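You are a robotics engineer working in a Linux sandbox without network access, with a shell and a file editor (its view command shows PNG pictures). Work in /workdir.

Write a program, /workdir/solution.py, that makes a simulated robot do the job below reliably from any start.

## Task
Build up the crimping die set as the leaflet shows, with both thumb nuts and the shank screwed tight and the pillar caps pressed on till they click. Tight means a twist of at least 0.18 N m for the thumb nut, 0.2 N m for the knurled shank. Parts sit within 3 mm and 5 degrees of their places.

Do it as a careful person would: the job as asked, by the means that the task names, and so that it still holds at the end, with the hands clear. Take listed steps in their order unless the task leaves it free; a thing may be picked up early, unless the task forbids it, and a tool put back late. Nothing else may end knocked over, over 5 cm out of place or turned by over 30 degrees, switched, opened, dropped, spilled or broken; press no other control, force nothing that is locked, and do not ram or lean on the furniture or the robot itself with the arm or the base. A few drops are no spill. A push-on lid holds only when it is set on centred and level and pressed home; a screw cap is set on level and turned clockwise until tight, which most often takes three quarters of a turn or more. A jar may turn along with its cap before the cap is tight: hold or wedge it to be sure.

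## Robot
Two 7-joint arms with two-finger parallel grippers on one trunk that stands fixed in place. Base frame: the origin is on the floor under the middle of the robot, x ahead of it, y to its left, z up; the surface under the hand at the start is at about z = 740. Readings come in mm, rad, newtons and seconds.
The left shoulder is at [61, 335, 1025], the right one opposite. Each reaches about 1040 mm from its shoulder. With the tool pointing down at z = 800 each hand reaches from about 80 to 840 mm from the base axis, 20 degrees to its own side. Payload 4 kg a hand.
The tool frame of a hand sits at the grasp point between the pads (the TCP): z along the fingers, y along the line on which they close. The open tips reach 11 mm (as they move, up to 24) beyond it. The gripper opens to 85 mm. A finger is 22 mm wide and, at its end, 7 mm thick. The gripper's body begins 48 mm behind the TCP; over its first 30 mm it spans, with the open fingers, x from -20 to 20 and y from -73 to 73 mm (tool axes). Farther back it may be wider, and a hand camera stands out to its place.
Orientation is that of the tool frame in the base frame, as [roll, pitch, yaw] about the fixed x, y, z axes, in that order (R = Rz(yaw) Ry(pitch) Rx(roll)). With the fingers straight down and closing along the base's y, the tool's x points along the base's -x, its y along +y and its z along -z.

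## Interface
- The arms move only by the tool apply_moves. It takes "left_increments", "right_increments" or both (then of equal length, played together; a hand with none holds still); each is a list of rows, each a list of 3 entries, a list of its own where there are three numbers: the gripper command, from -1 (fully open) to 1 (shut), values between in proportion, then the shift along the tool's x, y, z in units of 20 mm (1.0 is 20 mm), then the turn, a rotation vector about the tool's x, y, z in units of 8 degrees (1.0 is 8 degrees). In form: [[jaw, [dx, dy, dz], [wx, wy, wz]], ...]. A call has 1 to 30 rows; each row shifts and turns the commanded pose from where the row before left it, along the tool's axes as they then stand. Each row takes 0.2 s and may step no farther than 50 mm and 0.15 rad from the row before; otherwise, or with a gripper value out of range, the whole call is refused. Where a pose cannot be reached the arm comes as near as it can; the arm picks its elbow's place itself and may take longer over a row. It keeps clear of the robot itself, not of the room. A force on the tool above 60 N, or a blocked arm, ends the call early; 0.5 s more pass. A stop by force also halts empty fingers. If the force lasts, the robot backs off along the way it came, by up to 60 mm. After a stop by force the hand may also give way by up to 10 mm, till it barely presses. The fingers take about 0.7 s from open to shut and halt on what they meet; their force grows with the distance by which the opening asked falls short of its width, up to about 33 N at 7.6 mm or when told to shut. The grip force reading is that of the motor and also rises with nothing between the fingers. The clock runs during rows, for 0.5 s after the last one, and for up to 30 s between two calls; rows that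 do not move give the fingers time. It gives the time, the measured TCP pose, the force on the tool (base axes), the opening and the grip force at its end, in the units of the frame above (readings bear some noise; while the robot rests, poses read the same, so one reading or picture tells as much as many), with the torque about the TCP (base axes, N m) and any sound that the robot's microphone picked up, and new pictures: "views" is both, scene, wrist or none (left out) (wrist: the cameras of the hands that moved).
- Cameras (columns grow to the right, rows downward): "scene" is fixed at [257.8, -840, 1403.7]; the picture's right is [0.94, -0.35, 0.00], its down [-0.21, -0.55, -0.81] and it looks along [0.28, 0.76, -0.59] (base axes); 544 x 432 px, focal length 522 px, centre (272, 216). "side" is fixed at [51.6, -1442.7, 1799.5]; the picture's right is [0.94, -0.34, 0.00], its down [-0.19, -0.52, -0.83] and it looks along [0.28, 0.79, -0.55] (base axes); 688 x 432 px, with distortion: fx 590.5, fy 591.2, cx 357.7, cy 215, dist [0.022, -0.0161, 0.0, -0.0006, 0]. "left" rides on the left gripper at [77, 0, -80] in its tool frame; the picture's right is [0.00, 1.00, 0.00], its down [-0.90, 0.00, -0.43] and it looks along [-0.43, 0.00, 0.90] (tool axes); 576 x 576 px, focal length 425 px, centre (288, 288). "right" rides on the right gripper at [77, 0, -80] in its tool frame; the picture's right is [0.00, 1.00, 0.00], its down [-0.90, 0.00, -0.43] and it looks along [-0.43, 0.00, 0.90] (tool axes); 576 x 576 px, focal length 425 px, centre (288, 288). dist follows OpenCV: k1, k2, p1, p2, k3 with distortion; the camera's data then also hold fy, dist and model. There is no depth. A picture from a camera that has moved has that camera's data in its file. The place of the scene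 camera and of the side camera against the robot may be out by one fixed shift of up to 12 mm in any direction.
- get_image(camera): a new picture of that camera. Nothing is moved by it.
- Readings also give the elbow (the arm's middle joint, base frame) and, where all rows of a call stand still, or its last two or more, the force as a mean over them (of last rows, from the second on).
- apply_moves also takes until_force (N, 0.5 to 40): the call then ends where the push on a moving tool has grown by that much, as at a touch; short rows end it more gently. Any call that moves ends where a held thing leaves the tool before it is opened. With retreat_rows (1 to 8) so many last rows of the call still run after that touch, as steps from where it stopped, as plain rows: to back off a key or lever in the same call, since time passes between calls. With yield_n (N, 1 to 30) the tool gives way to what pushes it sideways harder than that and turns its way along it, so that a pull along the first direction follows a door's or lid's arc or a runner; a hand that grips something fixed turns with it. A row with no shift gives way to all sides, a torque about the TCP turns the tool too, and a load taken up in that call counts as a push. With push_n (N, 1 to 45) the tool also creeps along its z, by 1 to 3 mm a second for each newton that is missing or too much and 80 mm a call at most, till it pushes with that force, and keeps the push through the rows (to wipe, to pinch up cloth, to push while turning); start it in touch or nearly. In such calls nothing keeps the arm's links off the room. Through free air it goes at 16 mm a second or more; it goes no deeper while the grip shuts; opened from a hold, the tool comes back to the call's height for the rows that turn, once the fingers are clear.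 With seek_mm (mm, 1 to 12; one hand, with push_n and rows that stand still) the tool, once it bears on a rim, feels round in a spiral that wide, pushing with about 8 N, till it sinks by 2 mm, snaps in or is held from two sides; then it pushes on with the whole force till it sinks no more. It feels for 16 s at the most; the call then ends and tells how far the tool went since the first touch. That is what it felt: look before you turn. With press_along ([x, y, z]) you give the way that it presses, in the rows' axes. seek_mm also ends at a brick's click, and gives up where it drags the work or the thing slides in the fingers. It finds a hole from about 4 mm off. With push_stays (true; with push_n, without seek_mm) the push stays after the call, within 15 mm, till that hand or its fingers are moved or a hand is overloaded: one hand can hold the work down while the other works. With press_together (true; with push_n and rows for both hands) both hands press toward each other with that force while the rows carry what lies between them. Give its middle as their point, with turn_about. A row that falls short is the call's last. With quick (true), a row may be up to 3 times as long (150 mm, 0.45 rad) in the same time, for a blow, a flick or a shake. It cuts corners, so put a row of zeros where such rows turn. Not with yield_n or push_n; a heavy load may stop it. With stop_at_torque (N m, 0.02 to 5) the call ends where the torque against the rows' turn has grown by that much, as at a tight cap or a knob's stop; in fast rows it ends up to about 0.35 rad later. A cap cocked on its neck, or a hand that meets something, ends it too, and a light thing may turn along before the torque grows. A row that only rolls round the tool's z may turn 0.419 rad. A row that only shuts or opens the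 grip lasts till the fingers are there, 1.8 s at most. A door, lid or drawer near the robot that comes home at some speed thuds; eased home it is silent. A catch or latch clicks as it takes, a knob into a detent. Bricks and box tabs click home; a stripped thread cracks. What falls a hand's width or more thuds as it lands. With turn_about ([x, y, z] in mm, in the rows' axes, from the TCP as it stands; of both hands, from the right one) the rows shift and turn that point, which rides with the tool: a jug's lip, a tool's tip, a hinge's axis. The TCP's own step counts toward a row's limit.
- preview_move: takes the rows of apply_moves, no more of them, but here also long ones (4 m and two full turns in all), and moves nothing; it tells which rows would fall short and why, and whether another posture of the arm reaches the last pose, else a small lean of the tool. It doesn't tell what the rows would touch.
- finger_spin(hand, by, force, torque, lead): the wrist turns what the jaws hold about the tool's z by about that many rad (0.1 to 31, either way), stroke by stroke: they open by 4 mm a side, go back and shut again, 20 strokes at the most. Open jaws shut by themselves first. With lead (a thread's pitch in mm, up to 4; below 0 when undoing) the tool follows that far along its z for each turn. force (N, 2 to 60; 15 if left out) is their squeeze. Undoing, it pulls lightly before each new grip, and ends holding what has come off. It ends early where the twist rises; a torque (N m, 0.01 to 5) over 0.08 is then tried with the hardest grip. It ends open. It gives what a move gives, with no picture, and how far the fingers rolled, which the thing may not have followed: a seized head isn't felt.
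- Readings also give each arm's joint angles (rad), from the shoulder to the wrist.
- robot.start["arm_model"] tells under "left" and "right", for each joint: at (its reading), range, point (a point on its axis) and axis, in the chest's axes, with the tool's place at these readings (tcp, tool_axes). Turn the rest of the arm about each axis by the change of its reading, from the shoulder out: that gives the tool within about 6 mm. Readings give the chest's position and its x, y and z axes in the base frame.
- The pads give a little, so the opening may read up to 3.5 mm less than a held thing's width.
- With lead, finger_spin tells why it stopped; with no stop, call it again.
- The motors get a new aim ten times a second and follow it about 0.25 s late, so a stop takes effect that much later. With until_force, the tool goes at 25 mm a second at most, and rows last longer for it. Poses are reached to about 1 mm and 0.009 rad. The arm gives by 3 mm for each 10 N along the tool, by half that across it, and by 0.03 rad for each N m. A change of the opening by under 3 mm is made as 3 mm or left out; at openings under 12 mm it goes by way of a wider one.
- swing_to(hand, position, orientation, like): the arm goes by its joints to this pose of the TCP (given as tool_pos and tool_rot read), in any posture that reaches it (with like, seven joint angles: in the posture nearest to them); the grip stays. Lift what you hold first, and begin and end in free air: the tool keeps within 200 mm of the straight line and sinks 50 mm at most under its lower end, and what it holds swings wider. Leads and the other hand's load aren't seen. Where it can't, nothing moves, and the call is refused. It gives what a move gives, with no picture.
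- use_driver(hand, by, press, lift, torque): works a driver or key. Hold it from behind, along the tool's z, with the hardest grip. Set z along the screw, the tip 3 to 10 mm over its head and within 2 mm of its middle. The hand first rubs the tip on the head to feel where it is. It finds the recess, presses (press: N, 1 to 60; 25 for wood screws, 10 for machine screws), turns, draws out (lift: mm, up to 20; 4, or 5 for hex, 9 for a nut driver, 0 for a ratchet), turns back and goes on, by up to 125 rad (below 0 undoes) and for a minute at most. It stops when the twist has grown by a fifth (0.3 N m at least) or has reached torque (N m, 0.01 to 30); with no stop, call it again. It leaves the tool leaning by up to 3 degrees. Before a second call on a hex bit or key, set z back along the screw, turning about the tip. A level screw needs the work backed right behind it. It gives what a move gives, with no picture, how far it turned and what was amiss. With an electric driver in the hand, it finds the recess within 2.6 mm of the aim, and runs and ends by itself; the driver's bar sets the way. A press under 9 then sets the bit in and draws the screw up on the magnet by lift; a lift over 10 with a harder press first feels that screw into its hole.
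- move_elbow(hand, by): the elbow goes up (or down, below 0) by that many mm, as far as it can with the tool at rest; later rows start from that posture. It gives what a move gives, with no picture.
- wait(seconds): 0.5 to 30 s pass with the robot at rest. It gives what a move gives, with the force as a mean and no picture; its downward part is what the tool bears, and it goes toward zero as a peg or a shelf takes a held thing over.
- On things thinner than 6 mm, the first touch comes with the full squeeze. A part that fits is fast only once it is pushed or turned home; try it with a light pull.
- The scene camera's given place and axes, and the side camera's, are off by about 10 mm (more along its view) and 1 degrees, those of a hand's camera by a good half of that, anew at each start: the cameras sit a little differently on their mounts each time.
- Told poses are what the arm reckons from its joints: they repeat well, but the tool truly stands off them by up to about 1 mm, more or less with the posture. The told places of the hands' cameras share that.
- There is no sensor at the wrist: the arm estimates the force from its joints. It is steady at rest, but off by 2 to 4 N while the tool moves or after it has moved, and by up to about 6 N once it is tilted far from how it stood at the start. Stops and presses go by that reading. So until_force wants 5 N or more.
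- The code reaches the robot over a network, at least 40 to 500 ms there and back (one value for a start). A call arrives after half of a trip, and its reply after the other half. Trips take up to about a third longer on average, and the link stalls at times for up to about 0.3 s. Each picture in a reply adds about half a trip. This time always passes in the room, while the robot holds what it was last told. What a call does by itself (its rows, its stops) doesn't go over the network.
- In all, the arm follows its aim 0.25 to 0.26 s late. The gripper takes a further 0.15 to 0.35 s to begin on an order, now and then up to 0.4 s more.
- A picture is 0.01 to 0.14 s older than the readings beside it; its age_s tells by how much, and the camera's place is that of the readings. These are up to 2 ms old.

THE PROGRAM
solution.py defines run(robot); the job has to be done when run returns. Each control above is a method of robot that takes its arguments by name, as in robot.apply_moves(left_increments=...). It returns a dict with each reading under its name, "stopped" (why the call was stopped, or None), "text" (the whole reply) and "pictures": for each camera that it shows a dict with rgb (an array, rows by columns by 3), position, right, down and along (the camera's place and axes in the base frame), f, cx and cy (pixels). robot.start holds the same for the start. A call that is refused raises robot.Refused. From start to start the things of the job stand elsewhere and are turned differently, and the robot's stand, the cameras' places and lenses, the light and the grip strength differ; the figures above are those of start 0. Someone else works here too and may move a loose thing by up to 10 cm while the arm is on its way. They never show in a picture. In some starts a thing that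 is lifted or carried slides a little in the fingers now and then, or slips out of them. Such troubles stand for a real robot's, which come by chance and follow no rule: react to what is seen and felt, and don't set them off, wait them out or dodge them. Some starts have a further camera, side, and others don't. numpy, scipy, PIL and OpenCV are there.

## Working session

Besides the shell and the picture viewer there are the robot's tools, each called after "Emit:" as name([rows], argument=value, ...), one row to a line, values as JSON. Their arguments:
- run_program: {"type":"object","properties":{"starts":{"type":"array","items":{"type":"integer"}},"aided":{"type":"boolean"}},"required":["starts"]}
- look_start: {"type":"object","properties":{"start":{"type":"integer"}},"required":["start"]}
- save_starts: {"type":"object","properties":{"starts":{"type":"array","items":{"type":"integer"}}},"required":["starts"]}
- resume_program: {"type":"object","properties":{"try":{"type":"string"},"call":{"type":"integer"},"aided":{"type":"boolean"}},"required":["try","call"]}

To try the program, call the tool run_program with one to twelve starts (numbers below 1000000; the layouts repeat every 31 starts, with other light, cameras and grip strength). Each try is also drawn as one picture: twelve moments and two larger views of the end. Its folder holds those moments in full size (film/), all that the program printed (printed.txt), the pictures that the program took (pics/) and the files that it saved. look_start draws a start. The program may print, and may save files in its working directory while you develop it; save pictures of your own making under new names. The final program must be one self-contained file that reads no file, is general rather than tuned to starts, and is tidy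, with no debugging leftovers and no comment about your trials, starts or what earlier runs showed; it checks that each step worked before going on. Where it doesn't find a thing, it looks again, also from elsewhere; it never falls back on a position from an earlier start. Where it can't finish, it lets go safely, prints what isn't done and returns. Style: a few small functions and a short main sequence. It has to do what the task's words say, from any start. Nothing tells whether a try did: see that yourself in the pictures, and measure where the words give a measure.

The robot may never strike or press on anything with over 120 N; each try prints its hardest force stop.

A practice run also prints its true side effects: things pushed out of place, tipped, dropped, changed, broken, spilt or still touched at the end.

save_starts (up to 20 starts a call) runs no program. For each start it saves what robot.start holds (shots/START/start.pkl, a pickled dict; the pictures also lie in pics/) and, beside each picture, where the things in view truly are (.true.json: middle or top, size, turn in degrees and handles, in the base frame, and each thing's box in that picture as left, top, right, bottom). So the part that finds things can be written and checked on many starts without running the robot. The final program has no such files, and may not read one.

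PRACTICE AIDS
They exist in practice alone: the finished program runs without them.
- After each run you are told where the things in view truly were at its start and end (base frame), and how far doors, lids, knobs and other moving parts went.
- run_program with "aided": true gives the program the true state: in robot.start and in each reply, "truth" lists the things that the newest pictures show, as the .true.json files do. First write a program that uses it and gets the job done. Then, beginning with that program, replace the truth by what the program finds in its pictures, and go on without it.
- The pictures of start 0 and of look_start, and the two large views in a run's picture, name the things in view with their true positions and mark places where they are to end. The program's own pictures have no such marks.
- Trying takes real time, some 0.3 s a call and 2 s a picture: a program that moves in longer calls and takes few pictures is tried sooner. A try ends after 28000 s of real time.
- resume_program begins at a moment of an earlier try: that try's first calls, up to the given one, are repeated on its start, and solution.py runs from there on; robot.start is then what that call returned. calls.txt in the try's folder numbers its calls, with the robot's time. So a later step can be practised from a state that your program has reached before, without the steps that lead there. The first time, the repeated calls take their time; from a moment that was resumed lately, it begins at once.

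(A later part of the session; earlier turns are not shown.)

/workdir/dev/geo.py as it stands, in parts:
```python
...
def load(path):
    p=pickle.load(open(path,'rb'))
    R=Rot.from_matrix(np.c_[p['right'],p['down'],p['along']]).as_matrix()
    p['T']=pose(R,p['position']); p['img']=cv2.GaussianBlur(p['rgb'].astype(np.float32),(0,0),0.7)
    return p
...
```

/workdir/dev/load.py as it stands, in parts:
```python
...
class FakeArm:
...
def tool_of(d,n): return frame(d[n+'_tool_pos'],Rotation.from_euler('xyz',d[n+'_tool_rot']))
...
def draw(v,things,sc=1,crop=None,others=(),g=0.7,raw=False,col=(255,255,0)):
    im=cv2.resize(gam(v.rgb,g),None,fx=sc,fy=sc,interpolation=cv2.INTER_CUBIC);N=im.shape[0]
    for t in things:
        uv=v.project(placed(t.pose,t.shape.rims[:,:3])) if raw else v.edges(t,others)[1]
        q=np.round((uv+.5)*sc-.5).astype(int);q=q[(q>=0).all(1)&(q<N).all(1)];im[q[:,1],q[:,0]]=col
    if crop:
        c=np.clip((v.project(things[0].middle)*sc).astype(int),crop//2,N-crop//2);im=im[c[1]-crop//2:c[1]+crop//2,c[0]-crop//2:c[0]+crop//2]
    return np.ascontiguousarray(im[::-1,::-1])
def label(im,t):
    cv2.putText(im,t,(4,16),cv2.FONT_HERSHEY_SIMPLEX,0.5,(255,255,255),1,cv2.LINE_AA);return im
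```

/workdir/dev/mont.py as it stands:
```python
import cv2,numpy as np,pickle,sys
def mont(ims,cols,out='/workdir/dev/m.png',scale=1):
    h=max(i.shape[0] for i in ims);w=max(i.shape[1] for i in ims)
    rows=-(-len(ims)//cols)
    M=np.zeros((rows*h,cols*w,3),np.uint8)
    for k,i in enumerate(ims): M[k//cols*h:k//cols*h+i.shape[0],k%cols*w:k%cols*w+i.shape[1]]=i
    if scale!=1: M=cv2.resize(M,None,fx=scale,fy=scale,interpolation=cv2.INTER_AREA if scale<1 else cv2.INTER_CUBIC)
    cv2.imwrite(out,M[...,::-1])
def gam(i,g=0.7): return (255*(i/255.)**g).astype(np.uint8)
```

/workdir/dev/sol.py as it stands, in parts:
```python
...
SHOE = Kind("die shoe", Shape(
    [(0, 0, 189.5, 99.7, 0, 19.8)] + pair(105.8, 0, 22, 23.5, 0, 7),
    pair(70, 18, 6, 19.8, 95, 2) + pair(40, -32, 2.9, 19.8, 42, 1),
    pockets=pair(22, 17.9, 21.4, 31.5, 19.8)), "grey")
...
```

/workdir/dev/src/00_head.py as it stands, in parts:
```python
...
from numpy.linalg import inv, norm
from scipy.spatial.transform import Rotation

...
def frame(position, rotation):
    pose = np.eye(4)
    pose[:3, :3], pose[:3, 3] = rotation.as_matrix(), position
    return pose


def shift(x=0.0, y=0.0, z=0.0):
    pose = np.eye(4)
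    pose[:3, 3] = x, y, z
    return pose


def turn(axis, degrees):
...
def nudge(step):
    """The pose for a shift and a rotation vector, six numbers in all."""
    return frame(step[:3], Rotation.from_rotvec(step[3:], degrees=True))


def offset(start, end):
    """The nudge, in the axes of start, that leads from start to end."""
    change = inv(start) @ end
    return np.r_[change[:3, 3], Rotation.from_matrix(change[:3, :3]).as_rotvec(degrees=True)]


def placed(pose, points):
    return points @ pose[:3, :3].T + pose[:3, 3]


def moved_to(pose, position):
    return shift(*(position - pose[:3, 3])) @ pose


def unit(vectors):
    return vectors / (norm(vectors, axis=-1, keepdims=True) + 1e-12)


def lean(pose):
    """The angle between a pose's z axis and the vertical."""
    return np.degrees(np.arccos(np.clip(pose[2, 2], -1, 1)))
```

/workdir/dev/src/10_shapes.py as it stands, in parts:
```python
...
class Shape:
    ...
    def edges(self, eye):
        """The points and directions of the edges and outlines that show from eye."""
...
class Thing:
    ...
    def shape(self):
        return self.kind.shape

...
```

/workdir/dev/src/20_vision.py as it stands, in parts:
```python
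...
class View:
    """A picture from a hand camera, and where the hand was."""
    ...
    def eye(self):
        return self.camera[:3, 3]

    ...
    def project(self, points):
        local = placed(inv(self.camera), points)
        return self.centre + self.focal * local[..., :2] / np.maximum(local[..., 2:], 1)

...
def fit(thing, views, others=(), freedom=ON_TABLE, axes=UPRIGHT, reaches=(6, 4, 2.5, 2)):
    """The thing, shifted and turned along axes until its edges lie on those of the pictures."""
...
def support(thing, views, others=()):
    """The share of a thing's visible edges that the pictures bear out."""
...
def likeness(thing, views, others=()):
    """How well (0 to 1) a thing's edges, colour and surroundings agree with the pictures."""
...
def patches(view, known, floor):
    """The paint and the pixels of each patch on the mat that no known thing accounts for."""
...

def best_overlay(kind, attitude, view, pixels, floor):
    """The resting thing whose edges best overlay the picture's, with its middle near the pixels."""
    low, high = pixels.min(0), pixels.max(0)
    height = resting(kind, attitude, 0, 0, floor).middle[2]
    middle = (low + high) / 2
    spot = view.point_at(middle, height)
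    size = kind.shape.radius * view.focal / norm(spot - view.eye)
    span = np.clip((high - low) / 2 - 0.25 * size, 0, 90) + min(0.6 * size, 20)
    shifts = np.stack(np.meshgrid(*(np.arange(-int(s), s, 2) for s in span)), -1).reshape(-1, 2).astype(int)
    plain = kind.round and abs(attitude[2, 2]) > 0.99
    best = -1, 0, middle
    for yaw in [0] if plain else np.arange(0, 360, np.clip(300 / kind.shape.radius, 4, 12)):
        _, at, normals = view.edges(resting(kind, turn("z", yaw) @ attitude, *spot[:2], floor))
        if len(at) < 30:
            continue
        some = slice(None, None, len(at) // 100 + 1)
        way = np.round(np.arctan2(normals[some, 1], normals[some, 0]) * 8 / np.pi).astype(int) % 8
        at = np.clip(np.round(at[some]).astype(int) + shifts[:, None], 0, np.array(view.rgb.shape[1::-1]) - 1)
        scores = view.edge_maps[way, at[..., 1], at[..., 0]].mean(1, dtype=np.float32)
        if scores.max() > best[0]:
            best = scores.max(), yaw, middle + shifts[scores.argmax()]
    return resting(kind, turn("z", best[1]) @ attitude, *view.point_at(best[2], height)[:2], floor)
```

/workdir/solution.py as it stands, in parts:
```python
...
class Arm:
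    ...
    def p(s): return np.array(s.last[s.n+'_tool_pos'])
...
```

View /workdir/dev/m.png

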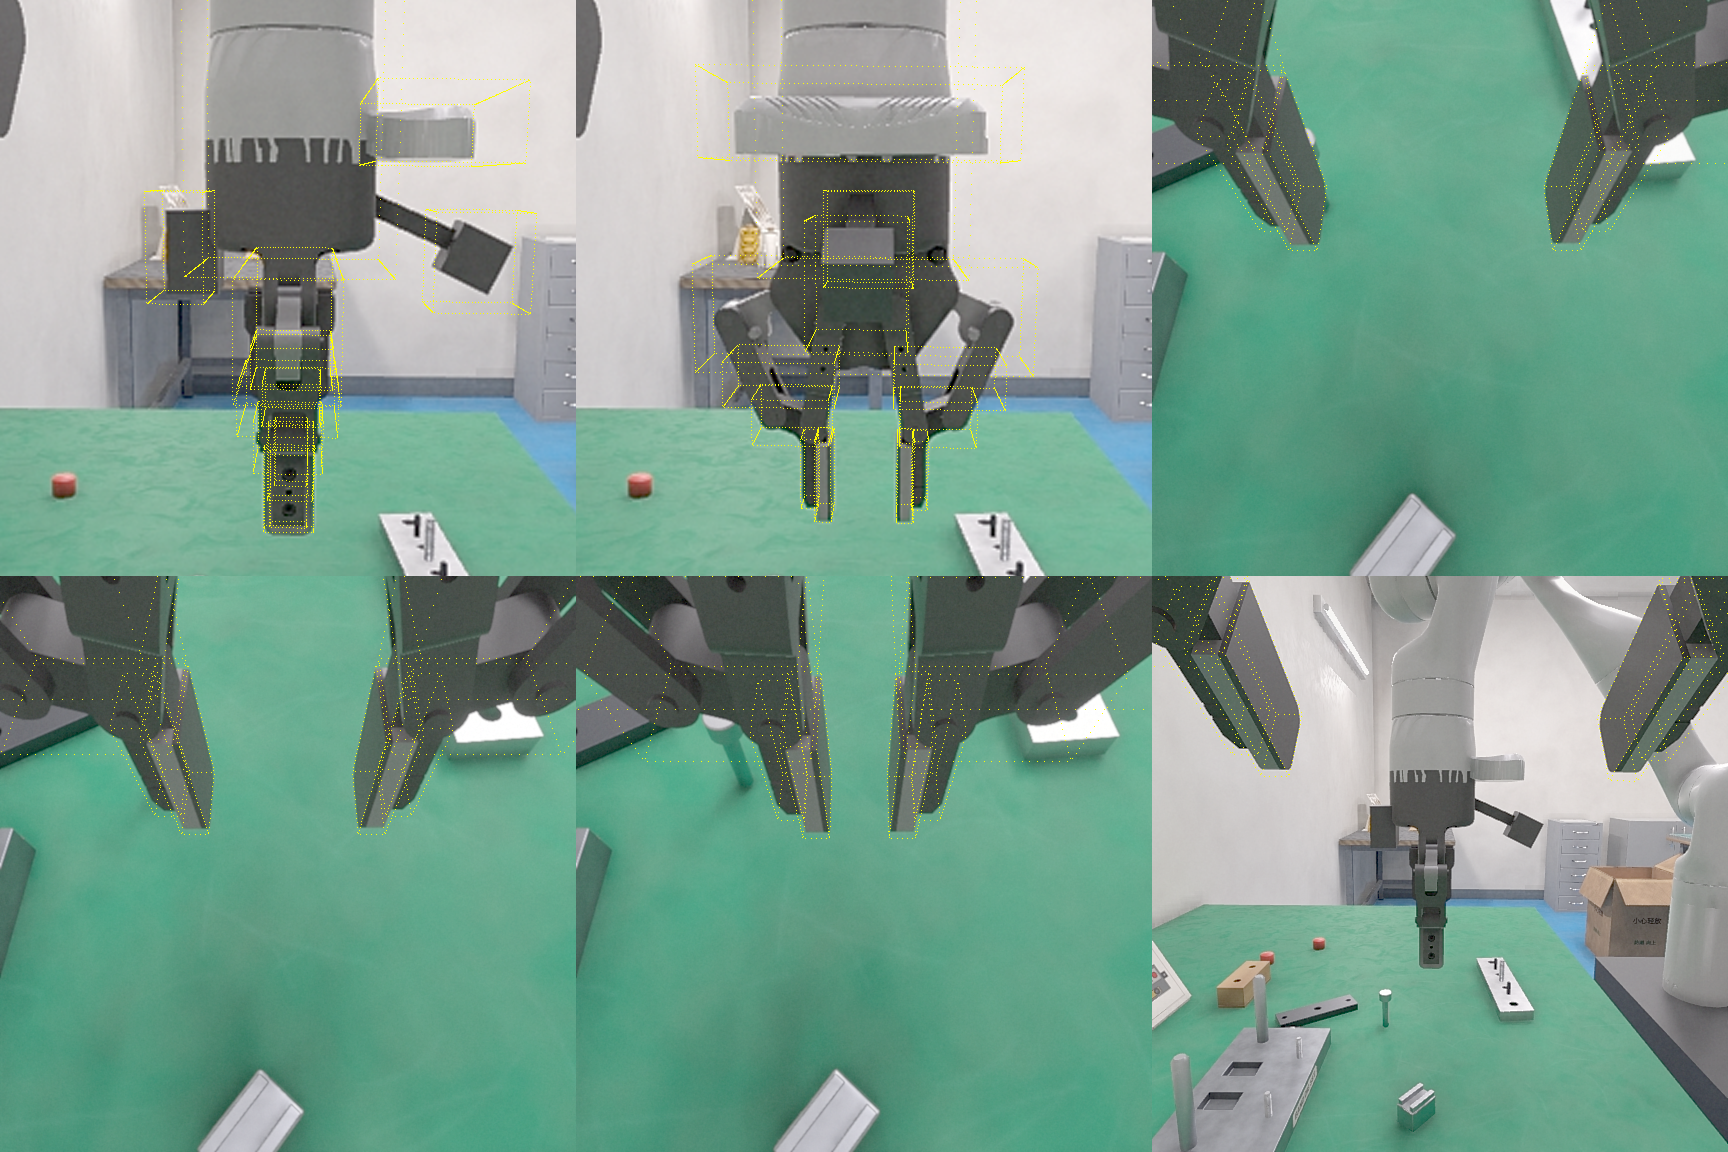

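```bash
cd /workdir/dev/src && sed -i 's/^from scipy.spatial.transform import Rotation/from scipy.optimize import least_squares\nfrom scipy.spatial.transform import Rotation/' 00_head.py && cat > 30_arm.py <<'E'
# ---------------------------------------------------------------- the arms

DOWN = turn("y", 180)           # fingers down, the camera on the robot's side
WIDE, SHUT = 85.0, 0.0
WRIST, ARM_SPAN = 309.5, (255, 727)     # from the TCP to the wrist, and from there to the shoulder


class Setback(Exception):
    """A step did not work out; what comes next has to start with a fresh look."""


def glide(start, end, step=30.0, laps=0):
    """Evenly spaced poses after start up to end, turning about the vertical by laps turns extra."""
    _, _, z, w = Rotation.from_matrix(end[:3, :3] @ start[:3, :3].T).as_quat(canonical=True)
    yaw = np.degrees(2 * np.arctan2(z, w)) + 360 * laps
    tilt, way = offset(turn("z", yaw) @ start, end) * (0, 0, 0, 1, 1, 1), (end - start)[:3, 3]
    count = int(max(norm(way) / step, (abs(yaw) + norm(tilt)) / 8)) + 1
    return [moved_to(turn("z", s * yaw) @ start @ nudge(s * tilt), start[:3, 3] + s * way)
            for s in np.arange(1, count + 1) / count]


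class Arm:
    def __init__(self, robot, side):
        self.robot, self.side, self.sign = robot, side, 1 if side == "left" else -1
        self.reply = robot.start
        joints = robot.start["arm_model"][side]["point"]
        self.shoulder = np.add(robot.start["chest position"], [*joints[0][:2], joints[1][2]])
        self.aim, self.jaws = self.pose, WIDE       # what the arm and the gripper were last told
        self.mount_error = np.eye(4)

    def reading(self, name):
        return self.reply[f"{self.side}_{name}"]

    @property
    def pose(self):
        return frame(self.reading("tool_pos"), Rotation.from_euler("xyz", self.reading("tool_rot")))

    @property
    def opening(self):
        return self.reading("width")

    def stretch(self, pose):
        """From the shoulder to the wrist."""
        return pose[:3, 3] - WRIST * pose[:3, 2] - self.shoulder

    def reaches(self, pose, spare=0):
        return ARM_SPAN[0] < norm(self.stretch(pose)) < ARM_SPAN[1] - spare

    def drawn_in(self, pose):
        """The pose, shifted level by as little as brings it within reach."""
        *level, rise = self.stretch(pose)
        least, most = np.sqrt(np.maximum(np.square(ARM_SPAN) - rise ** 2, 0))
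        return shift(*(np.clip(norm(level), least, most) - norm(level)) * unit(np.array(level))) @ pose

    def rows(self, poses):
        steps = [offset(a, b) for a, b in zip([self.aim, *poses], poses)]
        jaw = float(np.clip(1 - 2 * self.jaws / WIDE, -1, 1))
        return {f"{self.side}_increments": [[jaw, (s[:3] / 20).tolist(), (s[3:] / 8).tolist()]
                                            for s in np.round(steps, 6)]}

    def can_follow(self, poses):
        rows = self.rows(poses[::-(len(poses) // 30 + 1)][::-1])
        return "fall short" not in self.robot.preview_move(**rows)["text"]

    def follow(self, poses, **options):
        """Moves through the poses; tells why the arm stopped early, or None."""
        for first in range(0, len(poses), 30):
            some = poses[first:first + 30]
            self.reply = self.robot.apply_moves(**self.rows(some), **options)
            miss = offset(some[-1], self.pose)
            astray = self.reply["stopped"] or "push_n" in options or norm(miss) > 4
            self.aim = self.pose if astray else some[-1]
            if self.reply["stopped"]:
                break
        return self.reply["stopped"]

    def move(self, pose, step=30.0, **options):
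        return self.follow(glide(self.aim, pose, step), **options)

    def grip(self, opening):
        self.jaws = opening
        self.follow([self.aim])

    def look(self):
        self.follow([self.aim])
        return View(self, self.robot.get_image(camera=self.side)["pictures"][self.side])


E
cat > 40_bench.py <<'E'
# ---------------------------------------------------------------- the bench

TABLE = 740.0       # roughly; the calibration measures it


def sight_shoe(view, pixels):
    """The shoe as one picture shows it, whatever the error of the camera's mount."""
    rough = best_overlay(SHOE, UPRIGHT, view, pixels, TABLE)
    return fit(rough, [view], freedom=(30, 30, 10, 1, 1, 20), reaches=(12, 8, 6, 4, 2.5, 2, 2))


def calibrate(arm, views, shoe):
    """Sets the arm's mount error so that all the views put the shoe in one place, and gives that shoe."""
    sightings = []
    for view in views:
        seen = sight_shoe(view, view.project(placed(shoe.pose, SHOE.shape.points)))
        if support(seen, [view]) > 0.5:
            points, pixels, _ = view.edges(seen)
            sightings.append((view, placed(inv(seen.pose), points[::20]), pixels[::20]))
    if len(sightings) < 4:
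        raise Setback(f"the {arm.side} hand's camera could not be calibrated on the shoe")

    def shoe_pose(guess):
        return shift(*guess[6:8], TABLE + guess[8]) @ turn("z", guess[9])

    def misfit(guess):
        arm.mount_error = nudge(guess[:6])
        errors = [view.project(placed(shoe_pose(guess), points)) - pixels for view, points, pixels in sightings]
        return np.r_[np.vstack(errors).ravel() / 3, guess[:3] / 6, guess[3:6] / 0.6, guess[8] / 0.3]

    heading = np.degrees(np.arctan2(shoe.pose[1, 0], shoe.pose[0, 0]))
    best = least_squares(misfit, np.r_[np.zeros(6), shoe.pose[:2, 3], 0, heading]).x
    arm.mount_error = nudge(best[:6])
    return Thing(SHOE, shoe_pose(best))


def viewpoint(spot, distance, yaw, tilt=0):
    """The tool pose that has spot in the middle of the hand camera's picture."""
    return shift(*spot) @ turn("z", yaw) @ DOWN @ turn("y", -tilt) @ shift(0.43 * distance - 77, 0, 80 - 0.9 * distance)


E
cd .. && cat > rec.py <<'E'


# ======== dev recorder
import pickle, time
np.set_printoptions(precision=2, suppress=True, linewidth=200, legacy='1.25')
class Rec:
    def __init__(s, robot):
        s._r = robot; s.start = robot.start; s.Refused = robot.Refused; s._n = 0
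        s._f = open('rec.pkl', 'wb'); s._dump('start', {}, robot.start)
    def _dump(s, name, k, r):
        r = dict(r)
        if r.get('pictures'):
            r['pictures'] = {c: {a: b for a, b in p.items() if a != 'rgb'} for c, p in r['pictures'].items()}
        pickle.dump((name, k, r), s._f); s._f.flush()
    def __getattr__(s, name):
        def call(**k):
            r = getattr(s._r, name)(**k); s._n += 1; s._dump(name, k, r); return r
        return call
E
cat > x1.py <<'E'
def run(robot):
    robot=Rec(robot)
    arms=[Arm(robot,'left'),Arm(robot,'right')]
    views=[]
    for a in arms: a.move(shift(400,a.sign*430,1080)@DOWN)
    for a in arms:
        for x,y in ((400,430),(400,120),(630,120),(630,430)):
            a.move(a.drawn_in(shift(x,a.sign*y,1080)@DOWN)); views.append(a.look())
        a.move(shift(400,a.sign*430,1080)@DOWN)
    c=[(sight_shoe(v,px),v) for v in views for paint,px,area in patches(v,[],TABLE) if paint=='grey' and 9000<area<50000]
    shoe=max(c,key=lambda c:likeness(c[0],[c[1]]))[0]
    out={}
    for a in arms:
        cv=[];last=0
        for yaw,tilt in ((0,20),(0,0),(90,0),(180,0),(270,0)):
            goal=a.drawn_in(viewpoint(shoe.pose[:3,3]+(0,0,20),270,a.sign*yaw,tilt))
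            path=glide(a.aim,goal); t0=time.time(); ok=a.can_follow(path); t1=time.time()
            a.follow(path); t2=time.time(); cv.append(a.look()); 
            if not ok: print('short',yaw,offset(goal,a.pose))
        s=calibrate(a,cv,shoe); print(a.side,offset(np.eye(4),a.mount_error),offset(np.eye(4),s.pose),round(t1-t0,2),round(t2-t1,2),round(time.time()-t2,2))
        out[a.side]=(a.mount_error,s.pose)
        a.follow(glide(a.aim,shift(400,a.sign*430,1080)@turn('z',a.sign*135)@DOWN))
    pickle.dump(out,open('cal.pkl','wb'))
E
cat src/*.py rec.py x1.py > ../solution.py
```

```text
(no output)
```

Emit:
run_program(starts=[0,18,23])

```text
start 0: the program ran to its end; ended at 120 s after 70 calls; force stops 0; side effects: none; picture: runs/006_start0/film.png
truly, at the start (base frame, mm): brass strip guide middle [682.0, 213.0, 745.0], turned 34.0 degrees; punch plate middle [349.0, -336.0, 763.0], turned -85.0 degrees; backing plate middle [601.0, -258.0, 745.0], turned 33.0 degrees; grooved anvil middle [462.0, -83.0, 751.0], turned -41.0 degrees; blue die spring middle [393.0, 166.0, 762.0], turned 107.0 degrees; curling punch middle [741.0, -21.0, 763.0], turned 37.0 degrees; grooved anvil middle [488.0, 109.0, 751.0], turned -89.0 degrees; blue die spring middle [664.0, 133.0, 762.0], turned 46.0 degrees; curling punch middle [508.0, -233.0, 763.0], turned 78.0 degrees; thumb nut middle [526.0, 46.0, 747.0], turned -179.0 degrees; red pillar cap middle [733.0, -424.0, 749.0], turned 164.0 degrees; thumb nut middle [599.0, 87.0, 747.0], turned 149.0 degrees; red pillar cap middle [666.0, -496.0, 749.0], turned 20.0 degrees; knurled shank middle [745.0, 41.0, 756.0], turned -154.0 degrees
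truly, at the end (base frame, mm): brass strip guide middle [682.0, 213.0, 745.0], turned 34.0 degrees; punch plate middle [349.0, -336.0, 763.0], turned -85.0 degrees; backing plate middle [601.0, -258.0, 745.0], turned 33.0 degrees; grooved anvil middle [462.0, -83.0, 751.0], turned -41.0 degrees; blue die spring middle [393.0, 166.0, 762.0], turned 107.0 degrees; curling punch middle [741.0, -21.0, 763.0], turned 37.0 degrees; grooved anvil middle [488.0, 109.0, 751.0], turned -89.0 degrees; blue die spring middle [664.0, 133.0, 762.0], turned 46.0 degrees; curling punch middle [508.0, -233.0, 763.0], turned 78.0 degrees; thumb nut middle [526.0, 46.0, 747.0], turned -179.0 degrees; red pillar cap middle [733.0, -424.0, 749.0], turned 164.0 degrees; thumb nut middle [599.0, 87.0, 747.0], turned 149.0 degrees; red pillar cap middle [666.0, -496.0, 749.0], turned 20.0 degrees; knurled shank middle [745.0, 41.0, 756.0], turned -154.0 degrees
left [ 2.9  -1.1  -2.    0.13 -0.01 -0.17] [617.15 -99.66 739.96  -0.    -0.   -90.25] 0.1 1.11 10.19
right [-0.82  6.82  0.46 -0.52 -0.09  0.02] [617.22 -99.12 740.04   0.     0.   -89.44] 0.08 1.07 10.52

start 18: the program ran to its end; ended at 138 s after 70 calls; force stops 0; side effects: none; picture: runs/006_start18/film.png
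truly, at the start (base frame, mm): brass strip guide middle [471.0, 300.0, 745.0], turned 31.0 degrees; punch plate middle [557.0, 22.0, 763.0], turned -32.0 degrees; backing plate middle [717.0, -183.0, 745.0], turned -122.0 degrees; grooved anvil middle [618.0, 137.0, 751.0], turned -106.0 degrees; blue die spring middle [604.0, 208.0, 762.0], turned 61.0 degrees; curling punch middle [790.0, -420.0, 763.0], turned 8.0 degrees; grooved anvil middle [729.0, 452.0, 751.0], turned 11.0 degrees; blue die spring middle [809.0, 122.0, 762.0], turned 20.0 degrees; curling punch middle [819.0, -36.0, 763.0], turned -32.0 degrees; thumb nut middle [578.0, 369.0, 747.0], turned 126.0 degrees; red pillar cap middle [590.0, -213.0, 749.0], turned -145.0 degrees; thumb nut middle [662.0, 187.0, 747.0], turned -40.0 degrees; red pillar cap middle [726.0, -324.0, 749.0], turned 5.0 degrees; knurled shank middle [730.0, 201.0, 756.0], turned -80.0 degrees
truly, at the end (base frame, mm): brass strip guide middle [471.0, 300.0, 745.0], turned 31.0 degrees; punch plate middle [557.0, 22.0, 763.0], turned -32.0 degrees; backing plate middle [717.0, -183.0, 745.0], turned -122.0 degrees; grooved anvil middle [618.0, 137.0, 751.0], turned -106.0 degrees; blue die spring middle [604.0, 208.0, 762.0], turned 61.0 degrees; curling punch middle [790.0, -420.0, 763.0], turned 8.0 degrees; grooved anvil middle [729.0, 452.0, 751.0], turned 11.0 degrees; blue die spring middle [809.0, 122.0, 762.0], turned 20.0 degrees; curling punch middle [819.0, -36.0, 763.0], turned -32.0 degrees; thumb nut middle [578.0, 369.0, 747.0], turned 126.0 degrees; red pillar cap middle [590.0, -213.0, 749.0], turned -145.0 degrees; thumb nut middle [662.0, 187.0, 747.0], turned -40.0 degrees; red pillar cap middle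 [726.0, -324.0, 749.0], turned 5.0 degrees; knurled shank middle [730.0, 201.0, 756.0], turned -80.0 degrees
left [ 2.55 -2.52 -3.79 -0.15  0.37  0.5 ] [717.2   49.5  740.09   0.     0.   -89.96] 0.19 1.1 10.38
right [-1.13 -1.68  0.02 -0.26  0.13 -0.2 ] [717.56  49.5  740.05  -0.    -0.   -90.13] 0.21 1.1 11.63

start 23: the program crashed; ended at 103 s after 69 calls; force stops 0; side effects: none; picture: runs/006_start23/film.png
truly, at the start (base frame, mm): brass strip guide middle [778.0, -2.0, 745.0], turned -84.0 degrees; punch plate middle [725.0, -527.0, 763.0], turned -30.0 degrees; backing plate middle [586.0, -265.0, 745.0], turned -45.0 degrees; grooved anvil middle [653.0, 163.0, 751.0], turned -156.0 degrees; blue die spring middle [754.0, -208.0, 762.0], turned -8.0 degrees; curling punch middle [588.0, -446.0, 763.0], turned 46.0 degrees; grooved anvil middle [481.0, 110.0, 751.0], turned -44.0 degrees; blue die spring middle [628.0, 354.0, 762.0], turned 147.0 degrees; curling punch middle [677.0, -308.0, 763.0], turned -37.0 degrees; thumb nut middle [525.0, -16.0, 747.0], turned -174.0 degrees; red pillar cap middle [722.0, -275.0, 749.0], turned 76.0 degrees; thumb nut middle [747.0, 161.0, 747.0], turned 177.0 degrees; red pillar cap middle [482.0, -93.0, 749.0], turned -173.0 degrees; knurled shank middle [620.0, 250.0, 756.0], turned 60.0 degrees
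truly, at the end (base frame, mm): brass strip guide middle [778.0, -2.0, 745.0], turned -84.0 degrees; punch plate middle [725.0, -527.0, 763.0], turned -30.0 degrees; backing plate middle [586.0, -265.0, 745.0], turned -45.0 degrees; grooved anvil middle [653.0, 163.0, 751.0], turned -156.0 degrees; blue die spring middle [754.0, -208.0, 762.0], turned -8.0 degrees; curling punch middle [588.0, -446.0, 763.0], turned 46.0 degrees; grooved anvil middle [481.0, 110.0, 751.0], turned -44.0 degrees; blue die spring middle [628.0, 354.0, 762.0], turned 147.0 degrees; curling punch middle [677.0, -308.0, 763.0], turned -37.0 degrees; thumb nut middle [525.0, -16.0, 747.0], turned -174.0 degrees; red pillar cap middle [722.0, -275.0, 749.0], turned 76.0 degrees; thumb nut middle [747.0, 161.0, 747.0], turned 177.0 degrees; red pillar cap middle [482.0, -93.0, 749.0], turned -173.0 degrees; knurled shank middle [620.0, 250.0, 756.0], turned 60.0 degrees; crimping die set leaflet middle [974.0, -86.0, 873.0], turned -89.0 degrees
left [-0.73  3.83  2.62 -0.11 -0.41  0.12] [ 666.98 -100.07  739.99    0.      0.    -89.99] 0.12 1.02 10.77
Traceback (most recent call last):
  File "solution.py", line 620, in run
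    s=calibrate(a,cv,shoe); print(a.side,offset(np.eye(4),a.mount_error),offset(np.eye(4),s.pose),round(t1-t0,2),round(t2-t1,2),round(time.time()-t2,2))
  File "solution.py", line 562, in calibrate
    raise Setback(f"the {arm.side} hand's camera could not be calibrated on the shoe")
<run_path>.Setback: the right hand's camera could not be calibrated on the shoe
```

```bash
cd /workdir/dev && cat >> load.py <<'E'
def records(D):
    out=[]
    with open(D+'/rec.pkl','rb') as f:
        while True:
            try: out.append(pickle.load(f))
            except EOFError: break
    files=sorted((f for f in glob.glob(D+'/pics/*.png') if not os.path.basename(f).startswith('000_')),key=lambda f:(int(os.path.basename(f).split('_')[0]),f))
    i=0
    for name,k,r in out:
        for c,p in sorted((r.get('pictures') or {}).items()):
            if name=='start': p['file']=f'{D}/pics/000_{c}.png'
            else: p['file']=files[i] if i<len(files) else None;i+=1
    return out
def rgb(p): return dict(p,rgb=cv2.imread(p['file'])[...,::-1].copy())
def run_views(D,cal=True):
    R=records(D);arms={n:FakeArm(None) for n in('left','right')};V=[]
    if cal and os.path.exists(D+'/cal.pkl'):
        for n,c in pickle.load(open(D+'/cal.pkl','rb')).items(): arms[n].mount_error=c[0]
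    for j,(name,k,r) in enumerate(R):
        for n,a in arms.items():
            a.side=n
            if n+'_tool_pos' in r: a.pose=tool_of(r,n);a.opening=r[n+'_width']
        if name=='get_image' and k['camera'] in arms:
            v=View(arms[k['camera']],rgb(r['pictures'][k['camera']]));v.call=j;V.append(v)
    return V
E
cat > t2.py <<'E'
from load import *
V=run_views('../runs/006_start23')
shoe=Thing(SHOE,shift(667,-100,740)@turn('z',-90))
ims=[draw(v,[]) for v in V[:8]]
for v in V[8:]:
    s=sight_shoe(v,v.project(placed(shoe.pose,SHOE.shape.points)))
    ims.append(label(draw(v,[s]),f'{support(s,[v]):.2f}'))
mont(ims,6,scale=0.55)
E
python3 t2.py
```

```text
(no output)
```

View /workdir/dev/m.png

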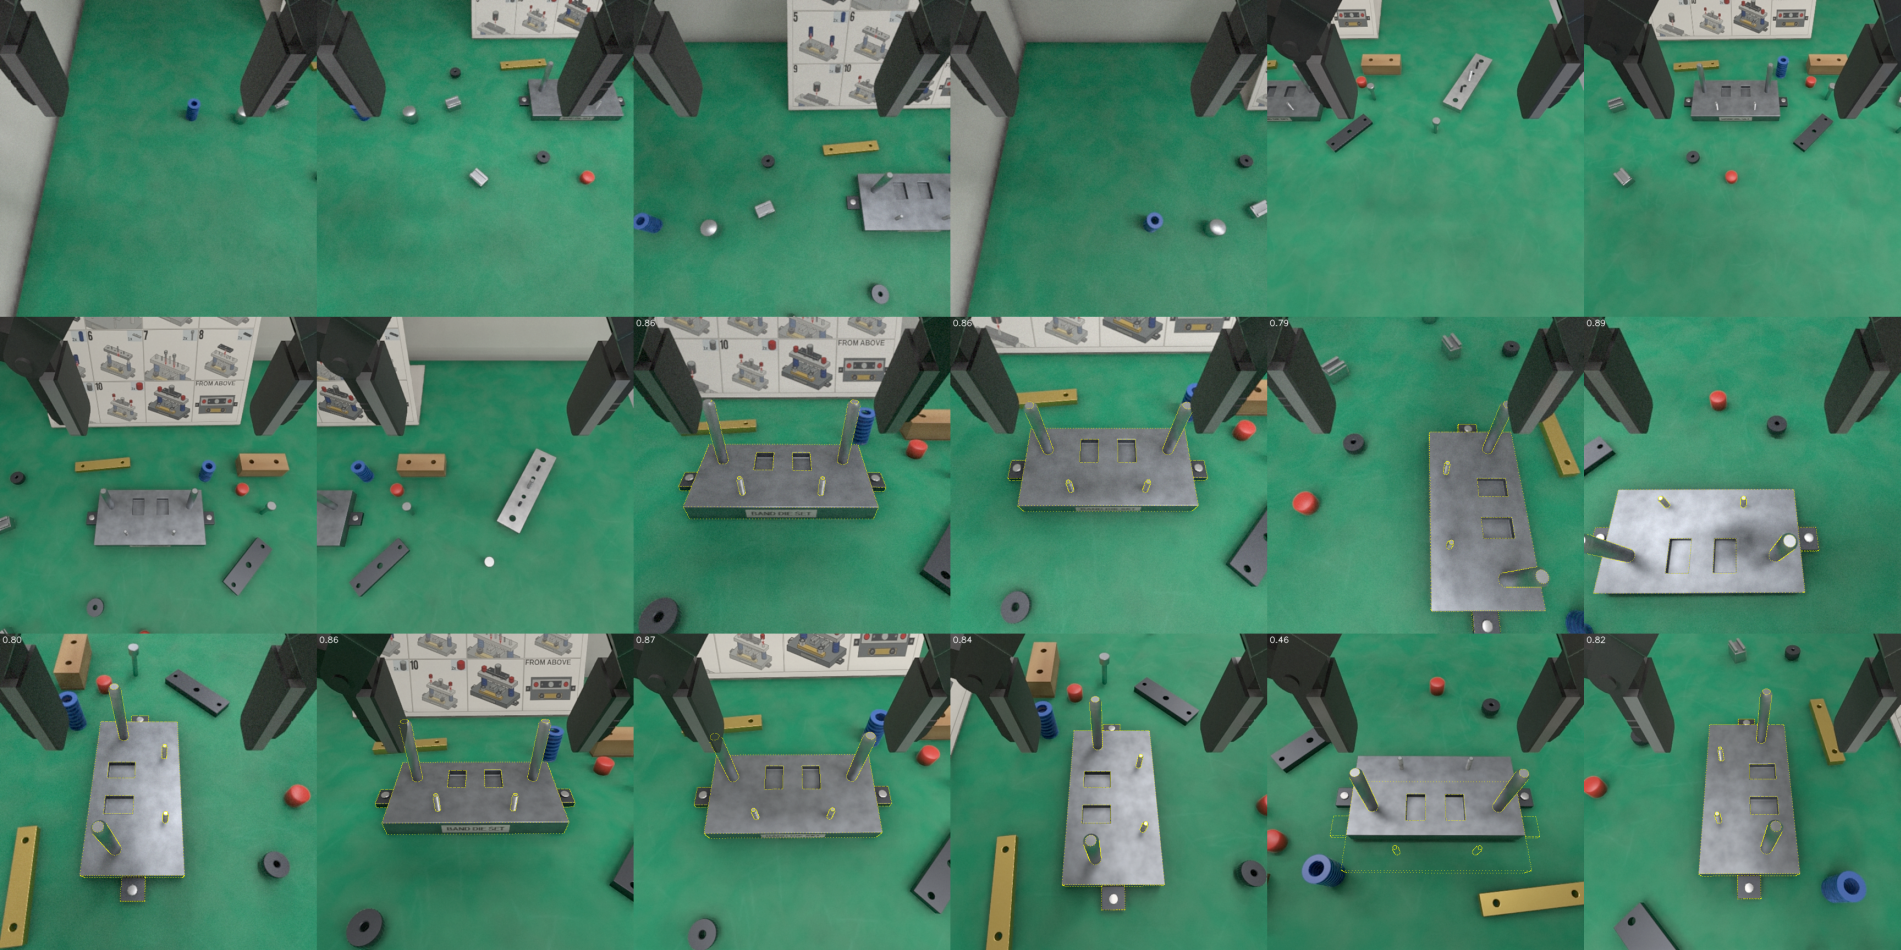

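```bash
cd /workdir/dev/src && python3 - <<'E'
s=open('20_vision.py').read()
s=s.replace('''def best_overlay(kind, attitude, view, pixels, floor):''','''def best_overlay(kind, attitude, view, pixels, floor, yaws=None):''')
s=s.replace('''    for yaw in [0] if plain else np.arange(0, 360, np.clip(300 / kind.shape.radius, 4, 12)):''','''    for yaw in yaws or range(0, 360, 360 if plain else int(np.clip(300 / kind.shape.radius, 3, 12))):''')
open('20_vision.py','w').write(s)
s=open('00_head.py').read()
s=s.replace('''def lean(pose):''','''def heading(pose):
    return np.degrees(np.arctan2(pose[1, 0], pose[0, 0]))


def lean(pose):''')
open('00_head.py','w').write(s)
E
cat > 40_bench.py <<'E'
# ---------------------------------------------------------------- calibration

TABLE = 740.0       # roughly; the calibration measures it


def viewpoint(spot, distance, yaw, tilt=0):
    """The tool pose that has spot in the middle of the hand camera's picture."""
    return shift(*spot) @ turn("z", yaw) @ DOWN @ turn("y", -tilt) @ shift(0.43 * distance - 77, 0, 80 - 0.9 * distance)


def sight_shoe(view, pixels, yaws=None):
    """The shoe as one picture shows it, whatever the error of the camera's mount; else None."""
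    rough = best_overlay(SHOE, UPRIGHT, view, pixels, TABLE, yaws)
    shoe = fit(rough, [view], freedom=(30, 30, 10, 1, 1, 20), reaches=(14, 10, 6, 4, 2.5, 2, 2))
    return shoe if support(shoe, [view]) > 0.62 else None


def find_shoe(arms):
    for (x, y), arm in itertools.product([(520, 80), (600, 0), (600, 200), (400, 200)], arms):
        arm.move(arm.drawn_in(shift(x, arm.sign * y, 1060) @ DOWN))
        view = arm.look()
        arm.move(arm.home)
        for paint, pixels, area in patches(view, [], TABLE):
            if paint == "grey" and 9000 < area < 50000 and (shoe := sight_shoe(view, pixels)):
                return shoe
    raise Setback("the die shoe was not found")


def solve_mount(arm, sightings, shoe):
    """Sets the arm's mount error so that all sightings put the shoe in one place, and gives that shoe."""
    marks = []
    for view, seen in sightings:
        points, pixels, _ = view.edges(seen)
        marks.append((view, placed(inv(seen.pose), points[::20]), pixels[::20]))

    def shoe_pose(guess):
        return shift(*guess[6:8], TABLE + guess[8]) @ turn("z", guess[9])

    def misfit(guess):
        arm.mount_error = nudge(guess[:6])
        errors = [view.project(placed(shoe_pose(guess), points)) - pixels for view, points, pixels in marks]
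        return np.r_[np.vstack(errors).ravel() / 3, guess[:3] / 8, guess[3:6] / 0.6, guess[8] / 0.3]

    best = least_squares(misfit, np.r_[np.zeros(6), shoe.pose[:2, 3], 0, heading(shoe.pose)]).x
    arm.mount_error = nudge(best[:6])
    return Thing(SHOE, shoe_pose(best))


def calibrate(arm, shoe):
    """Looks at the shoe from all round to learn how the arm's camera really sits."""
    views = []
    for yaw, tilt, x, y in ((0, 20, 0, 0), (0, 0, -20, 70), (0, 0, -20, -70), (90, 0, 0, 0), (180, 0, 0, 0), (270, 0, 0, 0)):
        spot = shoe.pose[:3, 3] + (x, arm.sign * y, 20)
        arm.move(arm.drawn_in(viewpoint(spot, 270, arm.sign * yaw, tilt)))
        views.append(arm.look())
    arm.move(arm.home @ turn("z", -arm.sign * 45))
    for needed in (2, 5):
        expected = placed(shoe.pose, SHOE.shape.points)
        sightings = [(view, seen) for view in views
                     if (seen := sight_shoe(view, view.project(expected), [heading(shoe.pose)]))]
        if len(sightings) < needed:
            raise Setback(f"the {arm.side} hand's camera could not be calibrated on the shoe")
        shoe = solve_mount(arm, sightings, shoe)
    return shoe, views


E
sed -i 's/^        self.mount_error = np.eye(4)$/        self.mount_error = np.eye(4)\n        self.home = shift(380, self.sign * 390, 1060) @ turn("z", self.sign * 90) @ DOWN/' 30_arm.py
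cd .. && cat > x1.py <<'E'
def run(robot):
    robot=Rec(robot)
    arms=[Arm(robot,'right'),Arm(robot,'left')]
    for a in arms: a.move(a.home)
    shoe=find_shoe(arms)
    out={}
    for a in arms:
        shoe,cv=calibrate(a,shoe); print(a.side,offset(np.eye(4),a.mount_error),offset(np.eye(4),shoe.pose)[[0,1,2,5]])
        out[a.side]=(a.mount_error,shoe.pose)
        for x,y in ((-200,370),(-200,120),(30,120),(30,370)):
            a.move(a.drawn_in(shift(shoe.pose[0,3]+x,shoe.pose[1,3]+a.sign*y,1060)@DOWN)); a.look()
        a.move(a.home)
    pickle.dump(out,open('cal.pkl','wb'))
E
cat src/*.py rec.py x1.py > ../solution.py
```

```text
(no output)
```

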